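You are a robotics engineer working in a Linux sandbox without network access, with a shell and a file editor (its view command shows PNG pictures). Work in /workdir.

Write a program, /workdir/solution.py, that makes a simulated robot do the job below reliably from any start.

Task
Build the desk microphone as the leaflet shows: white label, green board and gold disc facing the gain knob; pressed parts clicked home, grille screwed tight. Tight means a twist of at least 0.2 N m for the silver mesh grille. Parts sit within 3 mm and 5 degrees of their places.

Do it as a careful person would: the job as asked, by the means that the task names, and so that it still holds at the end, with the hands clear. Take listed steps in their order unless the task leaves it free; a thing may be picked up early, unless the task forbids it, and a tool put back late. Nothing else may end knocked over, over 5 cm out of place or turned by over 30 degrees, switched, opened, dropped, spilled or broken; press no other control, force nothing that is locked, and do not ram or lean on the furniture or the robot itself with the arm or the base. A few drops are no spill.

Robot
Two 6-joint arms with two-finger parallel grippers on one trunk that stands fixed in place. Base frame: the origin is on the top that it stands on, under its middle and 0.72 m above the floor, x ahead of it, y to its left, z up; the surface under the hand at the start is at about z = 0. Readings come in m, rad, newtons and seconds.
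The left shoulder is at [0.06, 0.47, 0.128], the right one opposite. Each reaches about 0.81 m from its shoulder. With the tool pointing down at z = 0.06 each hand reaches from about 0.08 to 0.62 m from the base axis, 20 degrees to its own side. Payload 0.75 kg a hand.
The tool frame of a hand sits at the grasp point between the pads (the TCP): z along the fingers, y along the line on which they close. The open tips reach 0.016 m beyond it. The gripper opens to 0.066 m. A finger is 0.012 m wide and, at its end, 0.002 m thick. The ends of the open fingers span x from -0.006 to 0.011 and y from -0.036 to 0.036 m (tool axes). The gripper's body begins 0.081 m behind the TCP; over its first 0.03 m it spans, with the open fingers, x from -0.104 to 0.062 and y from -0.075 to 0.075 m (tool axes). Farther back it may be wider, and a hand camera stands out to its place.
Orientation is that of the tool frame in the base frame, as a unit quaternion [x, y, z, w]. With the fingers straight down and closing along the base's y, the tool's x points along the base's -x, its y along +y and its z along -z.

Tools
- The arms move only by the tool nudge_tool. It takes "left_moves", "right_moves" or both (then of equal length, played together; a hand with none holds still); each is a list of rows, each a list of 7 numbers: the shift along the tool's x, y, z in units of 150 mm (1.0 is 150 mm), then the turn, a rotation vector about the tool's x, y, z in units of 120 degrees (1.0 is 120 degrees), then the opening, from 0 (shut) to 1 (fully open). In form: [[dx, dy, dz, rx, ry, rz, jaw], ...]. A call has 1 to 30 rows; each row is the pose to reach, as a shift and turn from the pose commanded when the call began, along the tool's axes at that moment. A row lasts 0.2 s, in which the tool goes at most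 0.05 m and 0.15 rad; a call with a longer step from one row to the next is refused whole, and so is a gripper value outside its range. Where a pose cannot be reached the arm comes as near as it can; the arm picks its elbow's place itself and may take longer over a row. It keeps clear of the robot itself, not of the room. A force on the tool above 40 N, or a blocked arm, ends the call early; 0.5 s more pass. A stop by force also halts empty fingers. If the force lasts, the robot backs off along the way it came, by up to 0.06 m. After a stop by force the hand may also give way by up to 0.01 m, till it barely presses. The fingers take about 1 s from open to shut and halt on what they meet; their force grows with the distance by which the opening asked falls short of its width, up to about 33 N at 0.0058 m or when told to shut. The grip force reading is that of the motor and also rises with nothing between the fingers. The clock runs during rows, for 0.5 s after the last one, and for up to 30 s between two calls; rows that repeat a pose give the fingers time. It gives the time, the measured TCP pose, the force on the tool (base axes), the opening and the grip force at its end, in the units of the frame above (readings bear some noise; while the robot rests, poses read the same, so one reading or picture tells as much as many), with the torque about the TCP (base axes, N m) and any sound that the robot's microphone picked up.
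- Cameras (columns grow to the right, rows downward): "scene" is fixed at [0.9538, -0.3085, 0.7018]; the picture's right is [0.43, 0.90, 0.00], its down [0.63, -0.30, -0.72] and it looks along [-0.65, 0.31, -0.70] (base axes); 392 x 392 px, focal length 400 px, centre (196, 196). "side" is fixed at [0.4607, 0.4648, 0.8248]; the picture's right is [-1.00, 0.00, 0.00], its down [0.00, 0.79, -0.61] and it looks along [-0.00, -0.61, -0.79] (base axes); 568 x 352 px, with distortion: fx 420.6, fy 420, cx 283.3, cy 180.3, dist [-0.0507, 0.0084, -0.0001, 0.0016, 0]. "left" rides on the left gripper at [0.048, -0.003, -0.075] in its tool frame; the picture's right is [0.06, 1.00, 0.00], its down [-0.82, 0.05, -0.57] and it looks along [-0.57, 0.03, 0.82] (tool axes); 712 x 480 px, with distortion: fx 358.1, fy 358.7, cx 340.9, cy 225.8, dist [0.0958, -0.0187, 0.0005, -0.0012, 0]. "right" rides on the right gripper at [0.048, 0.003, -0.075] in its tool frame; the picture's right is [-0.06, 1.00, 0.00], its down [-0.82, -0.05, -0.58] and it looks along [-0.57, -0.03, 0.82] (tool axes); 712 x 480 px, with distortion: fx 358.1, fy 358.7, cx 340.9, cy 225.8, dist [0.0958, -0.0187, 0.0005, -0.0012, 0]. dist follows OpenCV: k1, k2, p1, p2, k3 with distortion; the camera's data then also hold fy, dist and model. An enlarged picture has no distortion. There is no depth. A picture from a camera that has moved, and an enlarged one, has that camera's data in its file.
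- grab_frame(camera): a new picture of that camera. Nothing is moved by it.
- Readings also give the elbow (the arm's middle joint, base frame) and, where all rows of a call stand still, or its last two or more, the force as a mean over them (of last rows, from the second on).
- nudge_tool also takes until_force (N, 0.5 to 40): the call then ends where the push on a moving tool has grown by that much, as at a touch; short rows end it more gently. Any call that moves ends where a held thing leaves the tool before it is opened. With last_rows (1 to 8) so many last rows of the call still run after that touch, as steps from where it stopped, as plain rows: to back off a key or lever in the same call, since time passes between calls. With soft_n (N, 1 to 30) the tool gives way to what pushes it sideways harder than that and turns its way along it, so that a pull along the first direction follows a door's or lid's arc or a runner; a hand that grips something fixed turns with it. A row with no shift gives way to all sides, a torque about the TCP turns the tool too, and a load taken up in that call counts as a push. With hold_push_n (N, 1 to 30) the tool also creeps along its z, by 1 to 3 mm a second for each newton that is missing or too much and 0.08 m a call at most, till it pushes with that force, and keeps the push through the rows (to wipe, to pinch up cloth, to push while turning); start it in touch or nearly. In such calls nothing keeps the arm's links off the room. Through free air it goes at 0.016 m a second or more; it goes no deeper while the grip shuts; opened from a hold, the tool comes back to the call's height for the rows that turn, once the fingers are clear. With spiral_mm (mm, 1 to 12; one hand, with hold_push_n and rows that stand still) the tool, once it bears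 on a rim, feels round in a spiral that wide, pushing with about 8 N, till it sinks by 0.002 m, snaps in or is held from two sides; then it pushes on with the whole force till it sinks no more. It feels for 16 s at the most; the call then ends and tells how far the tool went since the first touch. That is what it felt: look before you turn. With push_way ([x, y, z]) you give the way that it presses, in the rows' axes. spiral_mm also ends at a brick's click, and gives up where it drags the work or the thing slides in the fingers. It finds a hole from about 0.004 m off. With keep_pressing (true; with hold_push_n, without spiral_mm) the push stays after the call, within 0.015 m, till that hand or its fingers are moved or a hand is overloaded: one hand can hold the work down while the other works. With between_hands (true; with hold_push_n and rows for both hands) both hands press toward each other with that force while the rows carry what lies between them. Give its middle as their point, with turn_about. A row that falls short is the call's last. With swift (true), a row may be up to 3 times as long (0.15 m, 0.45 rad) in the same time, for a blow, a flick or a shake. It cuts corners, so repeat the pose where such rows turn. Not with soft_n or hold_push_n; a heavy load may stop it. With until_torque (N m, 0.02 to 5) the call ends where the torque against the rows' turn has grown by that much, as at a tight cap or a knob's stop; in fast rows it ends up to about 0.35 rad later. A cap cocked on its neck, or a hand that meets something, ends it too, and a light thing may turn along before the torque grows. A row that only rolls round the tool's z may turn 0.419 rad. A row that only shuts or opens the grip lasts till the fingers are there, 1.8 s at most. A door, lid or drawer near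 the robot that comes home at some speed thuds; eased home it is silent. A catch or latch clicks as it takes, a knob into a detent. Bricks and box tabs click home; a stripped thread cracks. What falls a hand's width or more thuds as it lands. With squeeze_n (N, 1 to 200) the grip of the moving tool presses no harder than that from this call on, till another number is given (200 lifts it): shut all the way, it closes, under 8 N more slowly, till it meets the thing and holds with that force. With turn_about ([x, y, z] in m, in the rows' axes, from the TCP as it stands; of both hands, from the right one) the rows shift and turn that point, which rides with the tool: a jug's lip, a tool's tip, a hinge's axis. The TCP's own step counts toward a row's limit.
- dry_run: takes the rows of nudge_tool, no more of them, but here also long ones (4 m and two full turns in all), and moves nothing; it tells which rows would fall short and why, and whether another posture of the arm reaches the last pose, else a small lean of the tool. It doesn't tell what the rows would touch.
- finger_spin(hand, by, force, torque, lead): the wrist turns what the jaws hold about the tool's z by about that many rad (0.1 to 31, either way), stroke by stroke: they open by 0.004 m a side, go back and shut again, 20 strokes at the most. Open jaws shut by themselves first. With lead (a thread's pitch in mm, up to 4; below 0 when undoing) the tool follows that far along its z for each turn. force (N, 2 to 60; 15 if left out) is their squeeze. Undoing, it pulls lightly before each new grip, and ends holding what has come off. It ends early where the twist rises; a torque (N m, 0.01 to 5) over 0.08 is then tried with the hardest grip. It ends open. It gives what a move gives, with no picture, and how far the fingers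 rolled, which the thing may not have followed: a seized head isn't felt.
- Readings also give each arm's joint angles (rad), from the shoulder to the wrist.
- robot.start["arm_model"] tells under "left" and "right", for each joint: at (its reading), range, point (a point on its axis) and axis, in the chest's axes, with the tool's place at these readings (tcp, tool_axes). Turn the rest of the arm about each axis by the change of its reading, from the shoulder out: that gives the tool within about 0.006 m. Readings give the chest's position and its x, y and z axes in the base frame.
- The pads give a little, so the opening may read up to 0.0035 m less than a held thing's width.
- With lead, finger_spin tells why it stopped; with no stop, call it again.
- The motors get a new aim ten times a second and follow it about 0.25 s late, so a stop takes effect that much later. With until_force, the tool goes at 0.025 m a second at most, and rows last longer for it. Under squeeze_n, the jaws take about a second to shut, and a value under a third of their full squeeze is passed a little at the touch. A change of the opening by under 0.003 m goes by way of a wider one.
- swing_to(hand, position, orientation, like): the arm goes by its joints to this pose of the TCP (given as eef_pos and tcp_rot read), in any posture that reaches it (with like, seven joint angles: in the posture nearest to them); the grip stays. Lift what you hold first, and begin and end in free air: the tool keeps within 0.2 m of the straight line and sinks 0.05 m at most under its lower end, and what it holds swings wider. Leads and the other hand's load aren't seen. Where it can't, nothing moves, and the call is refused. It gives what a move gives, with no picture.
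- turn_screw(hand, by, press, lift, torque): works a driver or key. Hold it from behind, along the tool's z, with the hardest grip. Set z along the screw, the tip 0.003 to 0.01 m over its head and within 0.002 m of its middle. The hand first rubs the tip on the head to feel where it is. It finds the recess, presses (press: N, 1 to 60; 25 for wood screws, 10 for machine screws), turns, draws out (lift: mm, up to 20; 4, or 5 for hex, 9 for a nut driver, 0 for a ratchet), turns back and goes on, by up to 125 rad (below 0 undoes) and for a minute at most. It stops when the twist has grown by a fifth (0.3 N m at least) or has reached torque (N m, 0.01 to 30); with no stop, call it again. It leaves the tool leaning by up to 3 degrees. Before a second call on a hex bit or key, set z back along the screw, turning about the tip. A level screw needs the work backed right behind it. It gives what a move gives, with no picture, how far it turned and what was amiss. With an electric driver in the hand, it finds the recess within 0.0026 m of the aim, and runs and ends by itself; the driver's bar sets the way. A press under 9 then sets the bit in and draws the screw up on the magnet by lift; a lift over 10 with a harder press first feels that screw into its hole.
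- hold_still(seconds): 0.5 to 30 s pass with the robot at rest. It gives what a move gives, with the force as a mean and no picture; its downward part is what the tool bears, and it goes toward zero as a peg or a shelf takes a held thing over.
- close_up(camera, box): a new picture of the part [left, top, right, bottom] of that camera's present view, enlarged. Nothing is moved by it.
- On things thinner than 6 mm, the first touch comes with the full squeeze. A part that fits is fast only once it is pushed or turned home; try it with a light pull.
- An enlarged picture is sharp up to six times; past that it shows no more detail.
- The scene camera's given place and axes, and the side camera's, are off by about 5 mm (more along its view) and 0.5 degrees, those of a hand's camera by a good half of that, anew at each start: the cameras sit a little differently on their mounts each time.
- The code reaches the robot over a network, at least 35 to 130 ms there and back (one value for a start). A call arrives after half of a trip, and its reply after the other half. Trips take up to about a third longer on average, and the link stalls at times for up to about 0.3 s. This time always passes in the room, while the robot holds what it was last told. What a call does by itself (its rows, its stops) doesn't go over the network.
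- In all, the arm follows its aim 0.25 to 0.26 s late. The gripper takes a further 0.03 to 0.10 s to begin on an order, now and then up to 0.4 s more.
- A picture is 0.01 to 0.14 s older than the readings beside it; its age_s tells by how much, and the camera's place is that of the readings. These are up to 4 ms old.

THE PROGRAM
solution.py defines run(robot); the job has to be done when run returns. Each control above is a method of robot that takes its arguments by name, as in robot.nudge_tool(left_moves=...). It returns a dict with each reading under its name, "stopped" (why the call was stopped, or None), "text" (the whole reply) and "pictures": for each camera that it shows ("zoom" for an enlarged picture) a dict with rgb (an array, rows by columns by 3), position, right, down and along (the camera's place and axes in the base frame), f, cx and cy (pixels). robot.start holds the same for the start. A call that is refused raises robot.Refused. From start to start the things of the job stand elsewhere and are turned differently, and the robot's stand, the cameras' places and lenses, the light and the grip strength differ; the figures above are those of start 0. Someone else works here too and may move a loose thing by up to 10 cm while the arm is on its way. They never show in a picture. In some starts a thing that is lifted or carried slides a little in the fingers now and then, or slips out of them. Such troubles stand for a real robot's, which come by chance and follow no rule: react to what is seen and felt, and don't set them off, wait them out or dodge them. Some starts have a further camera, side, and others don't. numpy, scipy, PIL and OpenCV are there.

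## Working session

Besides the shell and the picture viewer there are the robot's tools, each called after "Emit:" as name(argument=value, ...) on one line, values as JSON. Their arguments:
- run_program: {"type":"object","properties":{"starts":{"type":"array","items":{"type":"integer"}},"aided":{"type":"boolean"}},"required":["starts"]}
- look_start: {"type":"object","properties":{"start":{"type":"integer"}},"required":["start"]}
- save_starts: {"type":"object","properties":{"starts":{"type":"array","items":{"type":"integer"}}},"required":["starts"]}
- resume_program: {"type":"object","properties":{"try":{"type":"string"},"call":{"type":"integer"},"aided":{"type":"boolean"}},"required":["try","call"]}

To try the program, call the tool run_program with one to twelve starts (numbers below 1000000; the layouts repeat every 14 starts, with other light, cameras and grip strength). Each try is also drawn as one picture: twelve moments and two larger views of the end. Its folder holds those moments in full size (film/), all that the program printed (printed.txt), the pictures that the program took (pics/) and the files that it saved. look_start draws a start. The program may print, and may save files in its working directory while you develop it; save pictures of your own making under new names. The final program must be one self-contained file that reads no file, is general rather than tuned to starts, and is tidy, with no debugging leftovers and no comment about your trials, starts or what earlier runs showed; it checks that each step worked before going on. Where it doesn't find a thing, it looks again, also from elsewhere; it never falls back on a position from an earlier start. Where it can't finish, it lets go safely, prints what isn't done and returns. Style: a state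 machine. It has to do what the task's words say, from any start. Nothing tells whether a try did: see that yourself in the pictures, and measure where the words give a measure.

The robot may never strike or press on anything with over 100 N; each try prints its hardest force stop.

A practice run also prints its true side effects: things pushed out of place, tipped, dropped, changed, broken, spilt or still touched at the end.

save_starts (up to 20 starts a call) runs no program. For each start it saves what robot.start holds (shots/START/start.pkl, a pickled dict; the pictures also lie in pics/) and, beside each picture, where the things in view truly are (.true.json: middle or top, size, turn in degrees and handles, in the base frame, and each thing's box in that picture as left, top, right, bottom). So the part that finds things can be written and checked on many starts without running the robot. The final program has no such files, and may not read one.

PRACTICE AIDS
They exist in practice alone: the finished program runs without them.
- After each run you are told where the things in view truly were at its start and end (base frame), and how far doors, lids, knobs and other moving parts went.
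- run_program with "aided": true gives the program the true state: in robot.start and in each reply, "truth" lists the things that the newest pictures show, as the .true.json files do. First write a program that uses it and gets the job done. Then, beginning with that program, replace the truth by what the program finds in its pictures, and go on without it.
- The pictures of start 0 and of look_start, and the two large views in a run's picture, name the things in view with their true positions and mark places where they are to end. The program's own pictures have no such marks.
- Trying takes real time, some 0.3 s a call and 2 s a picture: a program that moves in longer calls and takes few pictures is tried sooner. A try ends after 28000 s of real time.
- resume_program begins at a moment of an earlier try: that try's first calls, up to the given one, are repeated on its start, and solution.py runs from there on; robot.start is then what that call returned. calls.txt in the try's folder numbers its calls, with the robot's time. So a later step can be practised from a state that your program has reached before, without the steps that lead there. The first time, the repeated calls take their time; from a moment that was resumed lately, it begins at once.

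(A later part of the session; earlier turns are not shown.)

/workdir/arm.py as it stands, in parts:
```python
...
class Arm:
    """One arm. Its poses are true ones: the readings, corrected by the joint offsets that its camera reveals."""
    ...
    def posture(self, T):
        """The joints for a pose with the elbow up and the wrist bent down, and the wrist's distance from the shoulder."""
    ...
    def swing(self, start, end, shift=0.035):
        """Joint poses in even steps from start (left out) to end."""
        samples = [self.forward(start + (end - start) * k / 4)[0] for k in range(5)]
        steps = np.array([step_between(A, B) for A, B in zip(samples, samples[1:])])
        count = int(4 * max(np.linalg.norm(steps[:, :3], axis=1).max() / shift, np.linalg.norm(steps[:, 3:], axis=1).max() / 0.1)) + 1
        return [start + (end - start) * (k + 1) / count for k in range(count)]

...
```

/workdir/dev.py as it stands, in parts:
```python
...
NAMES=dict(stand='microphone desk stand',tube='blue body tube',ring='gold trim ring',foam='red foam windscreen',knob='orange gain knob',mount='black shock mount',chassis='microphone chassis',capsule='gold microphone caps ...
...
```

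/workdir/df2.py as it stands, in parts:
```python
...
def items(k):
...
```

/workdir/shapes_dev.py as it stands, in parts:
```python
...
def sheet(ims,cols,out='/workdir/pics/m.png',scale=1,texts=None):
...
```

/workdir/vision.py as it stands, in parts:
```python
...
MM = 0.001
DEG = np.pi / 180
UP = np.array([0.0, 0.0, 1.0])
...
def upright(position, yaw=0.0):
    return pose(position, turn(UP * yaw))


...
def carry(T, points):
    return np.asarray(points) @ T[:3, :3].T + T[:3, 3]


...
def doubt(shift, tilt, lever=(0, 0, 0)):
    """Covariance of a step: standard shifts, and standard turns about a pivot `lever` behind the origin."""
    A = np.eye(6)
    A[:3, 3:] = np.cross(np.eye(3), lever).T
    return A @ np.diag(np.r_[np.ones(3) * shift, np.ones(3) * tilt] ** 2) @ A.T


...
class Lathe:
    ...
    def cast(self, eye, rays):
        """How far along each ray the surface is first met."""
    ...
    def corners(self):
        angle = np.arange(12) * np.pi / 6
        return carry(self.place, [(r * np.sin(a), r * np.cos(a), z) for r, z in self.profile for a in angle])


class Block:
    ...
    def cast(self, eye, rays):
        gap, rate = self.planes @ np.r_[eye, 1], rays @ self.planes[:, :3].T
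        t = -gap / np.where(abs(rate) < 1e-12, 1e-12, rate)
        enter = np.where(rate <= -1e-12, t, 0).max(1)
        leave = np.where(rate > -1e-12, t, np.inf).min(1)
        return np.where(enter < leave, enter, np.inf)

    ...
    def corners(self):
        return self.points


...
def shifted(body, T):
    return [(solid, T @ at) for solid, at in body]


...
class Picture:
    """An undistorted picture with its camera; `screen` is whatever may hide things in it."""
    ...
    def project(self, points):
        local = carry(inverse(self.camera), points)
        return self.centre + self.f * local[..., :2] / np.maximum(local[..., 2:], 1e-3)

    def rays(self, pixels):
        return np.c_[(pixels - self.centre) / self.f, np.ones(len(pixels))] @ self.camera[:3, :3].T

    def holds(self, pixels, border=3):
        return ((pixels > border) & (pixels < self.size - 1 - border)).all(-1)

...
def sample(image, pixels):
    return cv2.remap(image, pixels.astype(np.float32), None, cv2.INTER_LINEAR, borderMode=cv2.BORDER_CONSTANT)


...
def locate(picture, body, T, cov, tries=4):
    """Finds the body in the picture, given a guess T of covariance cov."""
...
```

Emit:
run_program(starts=[0,2,4,5,6,8,10,11,12,13], aided=true)

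```text
start 0: the program ran to its end; ended at 15 s after 14 calls; force stops 0; side effects: none; picture: runs/024_start0/film.png
truly, at the start (base frame, m): microphone desk stand middle [0.36, -0.074, 0.037], turned 136.0 degrees; blue body tube middle [0.584, -0.18, 0.032], turned 136.0 degrees; gold trim ring middle [0.315, 0.081, 0.012], turned 136.0 degrees; red foam windscreen middle [0.247, 0.148, 0.036], turned 136.0 degrees; orange gain knob middle [0.509, -0.107, 0.014], turned 136.0 degrees; black shock mount middle [0.446, -0.186, 0.023], turned 136.0 degrees; microphone chassis middle [0.514, -0.252, 0.056], turned 136.0 degrees; gold microphone capsule middle [0.246, 0.01, 0.027], turned 136.0 degrees; silver mesh grille middle [0.178, 0.076, 0.036], turned 136.0 degrees; leaflet middle [0.2, -0.284, 0.133], turned 129.0 degrees; microphone kit board middle [0.388, -0.045, 0.004], turned 136.0 degrees
truly, at the end (base frame, m): microphone desk stand middle [0.36, -0.074, 0.037], turned 136.0 degrees; blue body tube middle [0.584, -0.18, 0.032], turned 136.0 degrees; gold trim ring middle [0.315, 0.081, 0.012], turned 136.0 degrees; red foam windscreen middle [0.247, 0.148, 0.036], turned 136.0 degrees; orange gain knob middle [0.509, -0.107, 0.014], turned 136.0 degrees; black shock mount middle [0.446, -0.186, 0.023], turned 136.0 degrees; microphone chassis middle [0.514, -0.252, 0.056], turned 136.0 degrees; gold microphone capsule middle [0.246, 0.01, 0.027], turned 136.0 degrees; silver mesh grille middle [0.178, 0.076, 0.036], turned 136.0 degrees; leaflet middle [0.2, -0.284, 0.133], turned 129.0 degrees; orange t-shirt middle [0.573, -0.514, 0.028], its own corners (two of the hem, then the upper outer ends) [[0.684, -0.469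, 0.002], [0.53, -0.476, 0.001], [0.558, -0.475, 0.017], [0.657, -0.544, 0.001]], the middle of its top edge [0.509, -0.546, 0.006], 21% lying open
left 0.0 0.0
right -0.0 0.0

start 2: the program ran to its end; ended at 14 s after 14 calls; force stops 0; side effects: none; picture: runs/024_start2/film.png
truly, at the start (base frame, m): microphone desk stand middle [0.361, -0.073, 0.037], turned 135.0 degrees; blue body tube middle [0.584, -0.182, 0.032], turned 135.0 degrees; gold trim ring middle [0.318, 0.082, 0.012], turned 135.0 degrees; red foam windscreen middle [0.25, 0.149, 0.036], turned 135.0 degrees; orange gain knob middle [0.509, -0.108, 0.014], turned 135.0 degrees; black shock mount middle [0.446, -0.186, 0.023], turned 135.0 degrees; microphone chassis middle [0.513, -0.253, 0.056], turned 135.0 degrees; gold microphone capsule middle [0.247, 0.011, 0.027], turned 135.0 degrees; silver mesh grille middle [0.18, 0.078, 0.036], turned 135.0 degrees; leaflet middle [0.218, -0.3, 0.133], turned 138.0 degrees; microphone kit board middle [0.389, -0.045, 0.004], turned 135.0 degrees; orange t-shirt middle [0.573, -0.514, 0.028], its own corners (two of the hem, then the upper outer ends) [[0.684, -0.469, 0.002], [0.53, -0.476, 0.001], [0.558, -0.475, 0.017], [0.657, -0.544, 0.001]], the middle of its top edge [0.509, -0.546, 0.006], 21% lying open
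truly, at the end (base frame, m): microphone desk stand middle [0.361, -0.073, 0.037], turned 135.0 degrees; blue body tube middle [0.584, -0.182, 0.032], turned 135.0 degrees; gold trim ring middle [0.318, 0.082, 0.012], turned 135.0 degrees; red foam windscreen middle [0.25, 0.149, 0.036], turned 135.0 degrees; orange gain knob middle [0.509, -0.108, 0.014], turned 135.0 degrees; black shock mount middle [0.446, -0.186, 0.023], turned 135.0 degrees; microphone chassis middle [0.513, -0.253, 0.056], turned 135.0 degrees; gold microphone capsule middle [0.247, 0.011, 0.027], turned 135.0 degrees; silver mesh grille middle [0.18, 0.078, 0.036], turned 135.0 degrees; leaflet middle [0.218, -0.3, 0.133], turned 138.0 degrees; orange t-shirt middle [0.573, -0.514, 0.028], its own corners (two of the hem, then the upper outer ends) [[0.684, -0.469, 0.002], [0.53, -0.476, 0.001], [0.558, -0.475, 0.017], [0.657, -0.544, 0.001]], the middle of its top edge [0.509, -0.546, 0.006], 21% lying open
left 0.0 0.0
right -0.0 0.0

start 4: the program ran to its end; ended at 16 s after 14 calls; force stops 0; side effects: none; picture: runs/024_start4/film.png
truly, at the start (base frame, m): microphone desk stand middle [0.374, -0.082, 0.037], turned 137.0 degrees; blue body tube middle [0.601, -0.182, 0.032], turned 137.0 degrees; gold trim ring middle [0.325, 0.071, 0.012], turned 137.0 degrees; red foam windscreen middle [0.255, 0.136, 0.036], turned 137.0 degrees; orange gain knob middle [0.524, -0.111, 0.014], turned 137.0 degrees; black shock mount middle [0.463, -0.192, 0.023], turned 137.0 degrees; microphone chassis middle [0.533, -0.256, 0.056], turned 137.0 degrees; gold microphone capsule middle [0.257, -0.002, 0.027], turned 137.0 degrees; silver mesh grille middle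 [0.187, 0.062, 0.036], turned 137.0 degrees; leaflet middle [0.247, -0.323, 0.133], turned 138.0 degrees; microphone kit board middle [0.401, -0.053, 0.004], turned 137.0 degrees
truly, at the end (base frame, m): microphone desk stand middle [0.374, -0.082, 0.037], turned 137.0 degrees; blue body tube middle [0.601, -0.182, 0.032], turned 137.0 degrees; gold trim ring middle [0.325, 0.071, 0.012], turned 137.0 degrees; red foam windscreen middle [0.255, 0.136, 0.036], turned 137.0 degrees; orange gain knob middle [0.524, -0.111, 0.014], turned 137.0 degrees; black shock mount middle [0.463, -0.192, 0.023], turned 137.0 degrees; microphone chassis middle [0.533, -0.256, 0.056], turned 137.0 degrees; gold microphone capsule middle [0.257, -0.002, 0.027], turned 137.0 degrees; silver mesh grille middle [0.187, 0.062, 0.036], turned 137.0 degrees; leaflet middle [0.247, -0.323, 0.133], turned 138.0 degrees; orange t-shirt middle [0.573, -0.513, 0.028], its own corners (two of the hem, then the upper outer ends) [[0.685, -0.469, 0.002], [0.53, -0.476, 0.001], [0.558, -0.474, 0.017], [0.657, -0.544, 0.001]], the middle of its top edge [0.509, -0.546, 0.006], 21% lying open
left 0.0 0.0
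right -0.0 0.0

start 5: the program ran to its end; ended at 14 s after 14 calls; force stops 0; side effects: none; picture: runs/024_start5/film.png
truly, at the start (base frame, m): microphone desk stand middle [0.352, -0.055, 0.037], turned 134.0 degrees; blue body tube middle [0.573, -0.167, 0.032], turned 134.0 degrees; gold trim ring middle [0.312, 0.101, 0.012], turned 134.0 degrees; red foam windscreen middle [0.245, 0.169, 0.036], turned 134.0 degrees; orange gain knob middle [0.5, -0.092, 0.014], turned 134.0 degrees; black shock mount middle [0.436, -0.169, 0.023], turned 134.0 degrees; microphone chassis middle [0.502, -0.237, 0.056], turned 134.0 degrees; gold microphone capsule middle [0.24, 0.031, 0.027], turned 134.0 degrees; silver mesh grille middle [0.174, 0.099, 0.036], turned 134.0 degrees; leaflet middle [0.199, -0.311, 0.133], turned 147.0 degrees; microphone kit board middle [0.381, -0.027, 0.004], turned 134.0 degrees; orange t-shirt middle [0.573, -0.514, 0.028], its own corners (two of the hem, then the upper outer ends) [[0.684, -0.469, 0.002], [0.53, -0.476, 0.001], [0.558, -0.475, 0.017], [0.657, -0.544, 0.001]], the middle of its top edge [0.509, -0.546, 0.006], 21% lying open
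truly, at the end (base frame, m): microphone desk stand middle [0.352, -0.055, 0.037], turned 134.0 degrees; blue body tube middle [0.573, -0.167, 0.032], turned 134.0 degrees; gold trim ring middle [0.312, 0.101, 0.012], turned 134.0 degrees; red foam windscreen middle [0.245, 0.169, 0.036], turned 134.0 degrees; orange gain knob middle [0.5, -0.092, 0.014], turned 134.0 degrees; black shock mount middle [0.436, -0.169, 0.023], turned 134.0 degrees; microphone chassis middle [0.502, -0.237, 0.056], turned 134.0 degrees; gold microphone capsule middle [0.24, 0.031, 0.027], turned 134.0 degrees; silver mesh grille middle [0.174, 0.099, 0.036], turned 134.0 degrees; leaflet middle [0.199, -0.311, 0.133], turned 147.0 degrees; orange t-shirt middle [0.573, -0.514, 0.028], its own corners (two of the hem, then the upper outer ends) [[0.684, -0.469, 0.002], [0.53, -0.476, 0.001], [0.558, -0.475, 0.017], [0.657, -0.544, 0.001]], the middle of its top edge [0.509, -0.546, 0.006], 21% lying open
left 0.0 0.0
right -0.0 0.0

start 6: the program ran to its end; ended at 13 s after 14 calls; force stops 0; side effects: none; picture: runs/024_start6/film.png
truly, at the start (base frame, m): microphone desk stand middle [0.293, 0.001, 0.037], turned 44.0 degrees; blue body tube middle [0.18, -0.22, 0.032], turned 44.0 degrees; gold trim ring middle [0.449, 0.041, 0.012], turned 44.0 degrees; red foam windscreen middle [0.518, 0.107, 0.036], turned 44.0 degrees; orange gain knob middle [0.255, -0.147, 0.014], turned 44.0 degrees; black shock mount middle [0.179, -0.082, 0.023], turned 44.0 degrees; microphone chassis middle [0.11, -0.148, 0.056], turned 44.0 degrees; gold microphone capsule middle [0.38, 0.113, 0.027], turned 44.0 degrees; silver mesh grille middle [0.448, 0.179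, 0.036], turned 44.0 degrees; microphone kit board middle [0.321, -0.028, 0.004], turned 44.0 degrees; leaflet middle [0.165, 0.273, 0.133], turned 38.0 degrees; folded purple t-shirt middle [0.502, 0.461, 0.031], turned 46.0 degrees; folded purple t-shirt middle [0.503, 0.453, 0.01], turned 44.0 degrees
truly, at the end (base frame, m): microphone desk stand middle [0.293, 0.001, 0.037], turned 44.0 degrees; blue body tube middle [0.18, -0.22, 0.032], turned 44.0 degrees; gold trim ring middle [0.449, 0.041, 0.012], turned 44.0 degrees; red foam windscreen middle [0.518, 0.107, 0.036], turned 44.0 degrees; orange gain knob middle [0.255, -0.147, 0.014], turned 44.0 degrees; black shock mount middle [0.179, -0.082, 0.023], turned 44.0 degrees; microphone chassis middle [0.11, -0.148, 0.056], turned 44.0 degrees; gold microphone capsule middle [0.38, 0.113, 0.027], turned 44.0 degrees; silver mesh grille middle [0.448, 0.179, 0.036], turned 44.0 degrees; folded purple t-shirt middle [0.502, 0.461, 0.031], turned 46.0 degrees; teal t-shirt middle [0.341, 0.633, 0.028], its own corners (two of the hem, then the upper outer ends) [[0.296, 0.744, 0.002], [0.303, 0.589, 0.001], [0.302, 0.618, 0.017], [0.371, 0.717, 0.001]], the middle of its top edge [0.374, 0.568, 0.006], 21% lying open; folded purple t-shirt middle [0.503, 0.453, 0.01], turned 44.0 degrees; leaflet middle [0.165, 0.273, 0.133], turned 38.0 degrees
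left 0.0 0.0
right -0.0 0.0

start 8: the program ran to its end; ended at 14 s after 14 calls; force stops 0; side effects: none; picture: runs/024_start8/film.png
truly, at the start (base frame, m): microphone desk stand middle [0.364, -0.072, 0.037], turned 134.0 degrees; blue body tube middle [0.586, -0.185, 0.032], turned 134.0 degrees; gold trim ring middle [0.324, 0.084, 0.012], turned 134.0 degrees; red foam windscreen middle [0.257, 0.152, 0.036], turned 134.0 degrees; orange gain knob middle [0.512, -0.109, 0.014], turned 134.0 degrees; black shock mount middle [0.448, -0.186, 0.023], turned 134.0 degrees; microphone chassis middle [0.514, -0.254, 0.056], turned 134.0 degrees; gold microphone capsule middle [0.252, 0.014, 0.027], turned 134.0 degrees; silver mesh grille middle [0.186, 0.082, 0.036], turned 134.0 degrees; leaflet middle [0.166, -0.277, 0.133], turned 149.0 degrees; microphone kit board middle [0.393, -0.044, 0.004], turned 134.0 degrees; orange t-shirt middle [0.573, -0.514, 0.028], its own corners (two of the hem, then the upper outer ends) [[0.684, -0.469, 0.002], [0.53, -0.476, 0.001], [0.558, -0.475, 0.017], [0.657, -0.544, 0.001]], the middle of its top edge [0.509, -0.546, 0.006], 21% lying open
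truly, at the end (base frame, m): microphone desk stand middle [0.364, -0.072, 0.037], turned 134.0 degrees; blue body tube middle [0.586, -0.185, 0.032], turned 134.0 degrees; gold trim ring middle [0.324, 0.084, 0.012], turned 134.0 degrees; red foam windscreen middle [0.257, 0.152, 0.036], turned 134.0 degrees; orange gain knob middle [0.512, -0.109, 0.014], turned 134.0 degrees; black shock mount middle [0.448, -0.186, 0.023], turned 134.0 degrees; microphone chassis middle [0.514, -0.254, 0.056], turned 134.0 degrees; gold microphone capsule middle [0.252, 0.014, 0.027], turned 134.0 degrees; silver mesh grille middle [0.186, 0.082, 0.036], turned 134.0 degrees; orange t-shirt middle [0.573, -0.514, 0.028], its own corners (two of the hem, then the upper outer ends) [[0.684, -0.469, 0.002], [0.53, -0.476, 0.001], [0.558, -0.475, 0.017], [0.657, -0.544, 0.001]], the middle of its top edge [0.509, -0.546, 0.006], 21% lying open; leaflet middle [0.166, -0.277, 0.133], turned 149.0 degrees
left 0.0 0.0
right -0.0 0.0

start 10: the program ran to its end; ended at 14 s after 14 calls; force stops 0; side effects: none; picture: runs/024_start10/film.png
truly, at the start (base frame, m): microphone desk stand middle [0.295, 0.008, 0.037], turned 44.0 degrees; blue body tube middle [0.183, -0.214, 0.032], turned 44.0 degrees; gold trim ring middle [0.451, 0.048, 0.012], turned 44.0 degrees; red foam windscreen middle [0.519, 0.114, 0.036], turned 44.0 degrees; orange gain knob middle [0.258, -0.14, 0.014], turned 44.0 degrees; black shock mount middle [0.181, -0.076, 0.023], turned 44.0 degrees; microphone chassis middle [0.113, -0.142, 0.056], turned 44.0 degrees; gold microphone capsule middle [0.382, 0.12, 0.027], turned 44.0 degrees; silver mesh grille middle [0.45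, 0.186, 0.036], turned 44.0 degrees; leaflet middle [0.165, 0.26, 0.133], turned 36.0 degrees; microphone kit board middle [0.323, -0.021, 0.004], turned 44.0 degrees; folded purple t-shirt middle [0.502, 0.461, 0.031], turned 46.0 degrees; folded purple t-shirt middle [0.503, 0.453, 0.01], turned 44.0 degrees
truly, at the end (base frame, m): microphone desk stand middle [0.295, 0.008, 0.037], turned 44.0 degrees; blue body tube middle [0.183, -0.214, 0.032], turned 44.0 degrees; gold trim ring middle [0.451, 0.048, 0.012], turned 44.0 degrees; red foam windscreen middle [0.519, 0.114, 0.036], turned 44.0 degrees; orange gain knob middle [0.258, -0.14, 0.014], turned 44.0 degrees; black shock mount middle [0.181, -0.076, 0.023], turned 44.0 degrees; microphone chassis middle [0.113, -0.142, 0.056], turned 44.0 degrees; gold microphone capsule middle [0.382, 0.12, 0.027], turned 44.0 degrees; silver mesh grille middle [0.45, 0.186, 0.036], turned 44.0 degrees; folded purple t-shirt middle [0.502, 0.461, 0.031], turned 46.0 degrees; teal t-shirt middle [0.341, 0.633, 0.028], its own corners (two of the hem, then the upper outer ends) [[0.296, 0.744, 0.002], [0.303, 0.589, 0.001], [0.302, 0.618, 0.017], [0.371, 0.717, 0.001]], the middle of its top edge [0.374, 0.568, 0.006], 21% lying open; folded purple t-shirt middle [0.503, 0.453, 0.01], turned 44.0 degrees; leaflet middle [0.165, 0.26, 0.133], turned 36.0 degrees
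left 0.0 0.0
right -0.0 0.0

start 11: the program ran to its end; ended at 14 s after 14 calls; force stops 0; side effects: none; picture: runs/024_start11/film.png
truly, at the start (base frame, m): microphone desk stand middle [0.351, -0.066, 0.037], turned 135.0 degrees; blue body tube middle [0.573, -0.178, 0.032], turned 135.0 degrees; gold trim ring middle [0.31, 0.089, 0.012], turned 135.0 degrees; red foam windscreen middle [0.243, 0.157, 0.036], turned 135.0 degrees; orange gain knob middle [0.499, -0.103, 0.014], turned 135.0 degrees; black shock mount middle [0.435, -0.18, 0.023], turned 135.0 degrees; microphone chassis middle [0.502, -0.248, 0.056], turned 135.0 degrees; gold microphone capsule middle [0.239, 0.019, 0.027], turned 135.0 degrees; silver mesh grille middle [0.172, 0.087, 0.036], turned 135.0 degrees; leaflet middle [0.23, -0.315, 0.133], turned 138.0 degrees; microphone kit board middle [0.38, -0.038, 0.004], turned 135.0 degrees
truly, at the end (base frame, m): microphone desk stand middle [0.351, -0.066, 0.037], turned 135.0 degrees; blue body tube middle [0.573, -0.178, 0.032], turned 135.0 degrees; gold trim ring middle [0.31, 0.089, 0.012], turned 135.0 degrees; red foam windscreen middle [0.243, 0.157, 0.036], turned 135.0 degrees; orange gain knob middle [0.499, -0.103, 0.014], turned 135.0 degrees; black shock mount middle [0.435, -0.18, 0.023], turned 135.0 degrees; microphone chassis middle [0.502, -0.248, 0.056], turned 135.0 degrees; gold microphone capsule middle [0.239, 0.019, 0.027], turned 135.0 degrees; silver mesh grille middle [0.172, 0.087, 0.036], turned 135.0 degrees; leaflet middle [0.23, -0.315, 0.133], turned 138.0 degrees; orange t-shirt middle [0.573, -0.514, 0.028], its own corners (two of the hem, then the upper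 outer ends) [[0.684, -0.469, 0.002], [0.53, -0.476, 0.001], [0.558, -0.475, 0.017], [0.657, -0.544, 0.001]], the middle of its top edge [0.509, -0.546, 0.006], 21% lying open
left 0.0 0.0
right -0.0 0.0

start 12: the program ran to its end; ended at 14 s after 14 calls; force stops 0; side effects: none; picture: runs/024_start12/film.png
truly, at the start (base frame, m): microphone desk stand middle [0.369, -0.064, 0.037], turned 134.0 degrees; blue body tube middle [0.59, -0.177, 0.032], turned 134.0 degrees; gold trim ring middle [0.329, 0.093, 0.012], turned 134.0 degrees; red foam windscreen middle [0.263, 0.161, 0.036], turned 134.0 degrees; orange gain knob middle [0.517, -0.101, 0.014], turned 134.0 degrees; black shock mount middle [0.452, -0.178, 0.023], turned 134.0 degrees; microphone chassis middle [0.519, -0.246, 0.056], turned 134.0 degrees; gold microphone capsule middle [0.258, 0.023, 0.027], turned 134.0 degrees; silver mesh grille middle [0.191, 0.091, 0.036], turned 134.0 degrees; leaflet middle [0.147, -0.26, 0.133], turned 137.0 degrees; microphone kit board middle [0.398, -0.036, 0.004], turned 134.0 degrees; orange t-shirt middle [0.573, -0.514, 0.028], its own corners (two of the hem, then the upper outer ends) [[0.684, -0.469, 0.002], [0.53, -0.476, 0.001], [0.558, -0.475, 0.017], [0.657, -0.544, 0.001]], the middle of its top edge [0.509, -0.546, 0.006], 21% lying open
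truly, at the end (base frame, m): microphone desk stand middle [0.369, -0.064, 0.037], turned 134.0 degrees; blue body tube middle [0.59, -0.177, 0.032], turned 134.0 degrees; gold trim ring middle [0.329, 0.093, 0.012], turned 134.0 degrees; red foam windscreen middle [0.263, 0.161, 0.036], turned 134.0 degrees; orange gain knob middle [0.517, -0.101, 0.014], turned 134.0 degrees; black shock mount middle [0.452, -0.178, 0.023], turned 134.0 degrees; microphone chassis middle [0.519, -0.246, 0.056], turned 134.0 degrees; gold microphone capsule middle [0.258, 0.023, 0.027], turned 134.0 degrees; silver mesh grille middle [0.191, 0.091, 0.036], turned 134.0 degrees; orange t-shirt middle [0.573, -0.514, 0.028], its own corners (two of the hem, then the upper outer ends) [[0.684, -0.469, 0.002], [0.53, -0.476, 0.001], [0.558, -0.475, 0.017], [0.657, -0.544, 0.001]], the middle of its top edge [0.509, -0.546, 0.006], 21% lying open; leaflet middle [0.147, -0.26, 0.133], turned 137.0 degrees
left 0.0 0.0
right -0.0 0.0

start 13: the program ran to its end; ended at 12 s after 14 calls; force stops 0; side effects: none; picture: runs/024_start13/film.png
truly, at the start (base frame, m): microphone desk stand middle [0.274, -0.014, 0.037], turned 48.0 degrees; blue body tube middle [0.174, -0.241, 0.032], turned 48.0 degrees; gold trim ring middle [0.427, 0.035, 0.012], turned 48.0 degrees; red foam windscreen middle [0.492, 0.105, 0.036], turned 48.0 degrees; orange gain knob middle [0.245, -0.164, 0.014], turned 48.0 degrees; black shock mount middle [0.165, -0.104, 0.023], turned 48.0 degrees; microphone chassis middle [0.101, -0.174, 0.056], turned 48.0 degrees; gold microphone capsule middle [0.354, 0.103, 0.027], turned 48.0 degrees; silver mesh grille middle [0.418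, 0.173, 0.036], turned 48.0 degrees; leaflet middle [0.154, 0.234, 0.133], turned 47.0 degrees; microphone kit board middle [0.303, -0.041, 0.004], turned 48.0 degrees; folded purple t-shirt middle [0.502, 0.461, 0.031], turned 46.0 degrees; folded purple t-shirt middle [0.503, 0.453, 0.01], turned 44.0 degrees
truly, at the end (base frame, m): microphone desk stand middle [0.274, -0.014, 0.037], turned 48.0 degrees; blue body tube middle [0.174, -0.241, 0.032], turned 48.0 degrees; gold trim ring middle [0.427, 0.035, 0.012], turned 48.0 degrees; red foam windscreen middle [0.492, 0.105, 0.036], turned 48.0 degrees; orange gain knob middle [0.245, -0.164, 0.014], turned 48.0 degrees; black shock mount middle [0.165, -0.104, 0.023], turned 48.0 degrees; microphone chassis middle [0.101, -0.174, 0.056], turned 48.0 degrees; gold microphone capsule middle [0.354, 0.103, 0.027], turned 48.0 degrees; silver mesh grille middle [0.418, 0.173, 0.036], turned 48.0 degrees; folded purple t-shirt middle [0.502, 0.461, 0.031], turned 46.0 degrees; teal t-shirt middle [0.341, 0.633, 0.028], its own corners (two of the hem, then the upper outer ends) [[0.296, 0.744, 0.002], [0.303, 0.589, 0.001], [0.302, 0.618, 0.017], [0.371, 0.717, 0.001]], the middle of its top edge [0.374, 0.568, 0.006], 21% lying open; folded purple t-shirt middle [0.503, 0.453, 0.01], turned 44.0 degrees; leaflet middle [0.154, 0.234, 0.133], turned 47.0 degrees
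left 0.0 0.0
right -14.999999999999998 0.007853981633974482
```

```bash
cd /workdir
cat > sv.py <<'E'
from xp import *
from shapes_dev import sheet
STARTS=(0,2,4,5,6,8,10,11,12,13)
def load(s):
    out,truth,lenses=pickle.load(open('runs/024_start%d/survey.pkl'%s,'rb'))
    pics=[(d['tag'],Picture(cv2.imdecode(d['png'],1),d['camera'],d['f'],d['centre'],d['screen'])) for d in out]
    return pics,{k:upright([*truth[n]['centre'][:2],truth[n]['foot_top_z'][k=='board']],truth[n]['yaw']*DEG) for k,n in NAMES.items() if n in truth}
E
cat > t11.py <<'E'
from sv import *
import collections
acc=collections.defaultdict(list); ims=[]
for s in STARTS:
    pics,T=load(s); tiles=[p for t,p in pics if t=='tile']; wide=pics[0][1]
    if 'board' not in T: print(s,'no board'); continue
    g=carry(T['board'],[(x,y,0) for x in np.linspace(-.28,.28,40) for y in np.linspace(-.13,.13,20)]); wood=np.median(sample(wide.smooth,wide.project(g)[None])[0],0)
    def feat(c): 
        l=np.log((c+8)/(wood+8)); return np.c_[l.mean(1),l[:,0]-l[:,1],l[:,2]-l[:,1]]
    ws=np.median(np.concatenate([sample(p.smooth,p.project(g)[p.holds(p.project(g))][None])[0] for p in tiles]),0)
    acc['wood'].append(feat(sample(wide.smooth,wide.project(g)[None])[0]))
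    row=[]
    for k,P in KIT.items():
        p=min(tiles,key=lambda p:np.linalg.norm(p.project(T[k][:3,3]+UP*P.height/2)-196))
        f=locate(p,P.body,T[k],doubt([6*MM,6*MM,.1*MM],[.001,.001,.03])); row.append('%s %.2f'%(k,f.support))
        b=shifted(P.body,f.T); u=p.project(corners(b)); lo,hi=u.min(0),u.max(0)
        px=np.stack(np.meshgrid(np.linspace(lo[0],hi[0],24),np.linspace(lo[1],hi[1],24)),-1).reshape(-1,2); px=px[p.holds(px)]
        t,i=cast(b,p.eye,p.rays(px)); F=feat(sample(p.smooth,px[None])[0])
        for j,(sol,_) in enumerate(b):
            m=np.isfinite(t)&(i==j)
            if m.any(): acc[k+':'+sol.colour].append(F[m])
        if s in(0,4,10,12):
            c=((lo+hi)/2).astype(int); r=int(max(hi-lo)*.7)+2; im=np.pad(p.rgb,((200,200),(200,200),(0,0)))[c[1]-r+200:c[1]+r+200,c[0]-r+200:c[0]+r+200]; ims.append(cv2.resize(im,(120,120)))
    print(s,wood.round(),ws.round(),'zoom %.1f'%(tiles[0].f/wide.f),' '.join(row))
for k,v in acc.items():
    v=np.concatenate(v); q=np.percentile(v,[10,50,90],axis=0).T; print('%-16s'%k,len(v),' | '.join(' '.join('%5.2f'%x for x in r) for r in q))
sheet(ims,9)
E
python3 t11.py
```

```text
0 [176. 146. 106.] [176. 144. 105.] zoom 2.6 stand 0.56 knob 0.59 mount 0.64 chassis 0.44 tube 0.55 ring 0.64 capsule 0.51 grille 0.55 foam 0.79
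2 [177. 149. 112.] [174. 147. 110.] zoom 2.8 stand 0.71 knob 0.61 mount 0.68 chassis 0.53 tube 0.63 ring 0.66 capsule 0.59 grille 0.51 foam 0.81
4 [169. 147. 118.] [170. 148. 119.] zoom 3.4 stand 0.73 knob 0.56 mount 0.63 chassis 0.56 tube 0.64 ring 0.51 capsule 0.66 grille 0.49 foam 0.81
5 [206. 183. 145.] [207. 183. 144.] zoom 3.1 stand 0.77 knob 0.50 mount 0.58 chassis 0.48 tube 0.56 ring 0.58 capsule 0.48 grille 0.49 foam 0.82
6 [170. 143. 107.] [170. 142. 105.] zoom 4.2 stand 0.44 knob 0.57 mount 0.57 chassis 0.46 tube 0.49 ring 0.57 capsule 0.52 grille 0.37 foam 0.70
8 [210. 179. 145.] [212. 179. 144.] zoom 4.2 stand 0.73 knob 0.54 mount 0.63 chassis 0.52 tube 0.62 ring 0.51 capsule 0.65 grille 0.49 foam 0.83
10 [158. 141. 111.] [157. 139. 109.] zoom 3.3 stand 0.68 knob 0.58 mount 0.64 chassis 0.48 tube 0.57 ring 0.61 capsule 0.53 grille 0.43 foam 0.78
11 [186. 156. 120.] [185. 155. 119.] zoom 2.8 stand 0.71 knob 0.51 mount 0.59 chassis 0.49 tube 0.66 ring 0.57 capsule 0.56 grille 0.57 foam 0.81
12 [195. 155. 107.] [195. 155. 107.] zoom 3.0 stand 0.75 knob 0.40 mount 0.60 chassis 0.47 tube 0.57 ring 0.55 capsule 0.63 grille 0.54 foam 0.82
13 [176. 143. 101.] [172. 139.  98.] zoom 2.7 stand 0.46 knob 0.57 mount 0.59 chassis 0.46 tube 0.51 ring 0.53 capsule 0.49 grille 0.43 foam 0.68
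wood             8000 -0.83 -0.00  0.12 | -0.12 -0.00  0.02 | -0.03  0.01  0.25
stand:black      3856 -1.49 -1.24 -0.87 | -0.18 -0.15 -0.11 |  0.26  0.32  0.36
stand:silver     62 -0.97 -0.34  0.02 | -0.17 -0.13 -0.11 |  0.21  0.25  0.29
knob:orange      2242 -0.65 -0.27  0.00 |  0.14  0.28  0.48 | -0.49 -0.17  0.04
knob:silver      2044  0.01  0.14  0.32 | -0.16 -0.13  0.03 |  0.16  0.25  0.28
mount:black      2890 -1.48 -0.86 -0.61 | -0.14 -0.09  0.02 |  0.05  0.21  0.26
mount:silver     189 -1.40 -0.33  0.16 | -0.15 -0.14 -0.12 |  0.22  0.24  0.27
mount:white      106 -0.26 -0.05  0.09 | -0.10 -0.08 -0.05 |  0.14  0.18  0.21
chassis:black    766 -1.49 -0.97 -0.51 | -0.09  0.01  0.04 | -0.05  0.03  0.22
chassis:silver   2989 -0.68 -0.13  0.50 | -0.17 -0.13 -0.04 |  0.10  0.22  0.26
chassis:green    135 -1.18 -0.96 -0.60 | -0.85 -0.57 -0.31 | -0.24  0.04  0.69
tube:blue        2898 -1.28 -0.61 -0.23 | -0.67 -0.32 -0.07 |  0.34  0.61  0.84
ring:gold        1518 -0.91 -0.69 -0.37 |  0.07  0.15  0.25 | -0.78 -0.48 -0.21
capsule:white    880 -0.35 -0.08  0.03 | -0.12 -0.09 -0.02 |  0.09  0.18  0.23
capsule:black    1881 -1.10 -0.85 -0.58 | -0.15 -0.11  0.01 |  0.01  0.24  0.29
capsule:gold     658 -0.47 -0.35 -0.14 |  0.00  0.13  0.20 | -0.69 -0.35 -0.01
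grille:silver    4135 -0.52 -0.36 -0.15 | -0.16 -0.13 -0.02 |  0.09  0.26  0.29
foam:red         4219 -0.87 -0.55 -0.45 |  0.82  0.88  0.92 |  0.09  0.20  0.24
```

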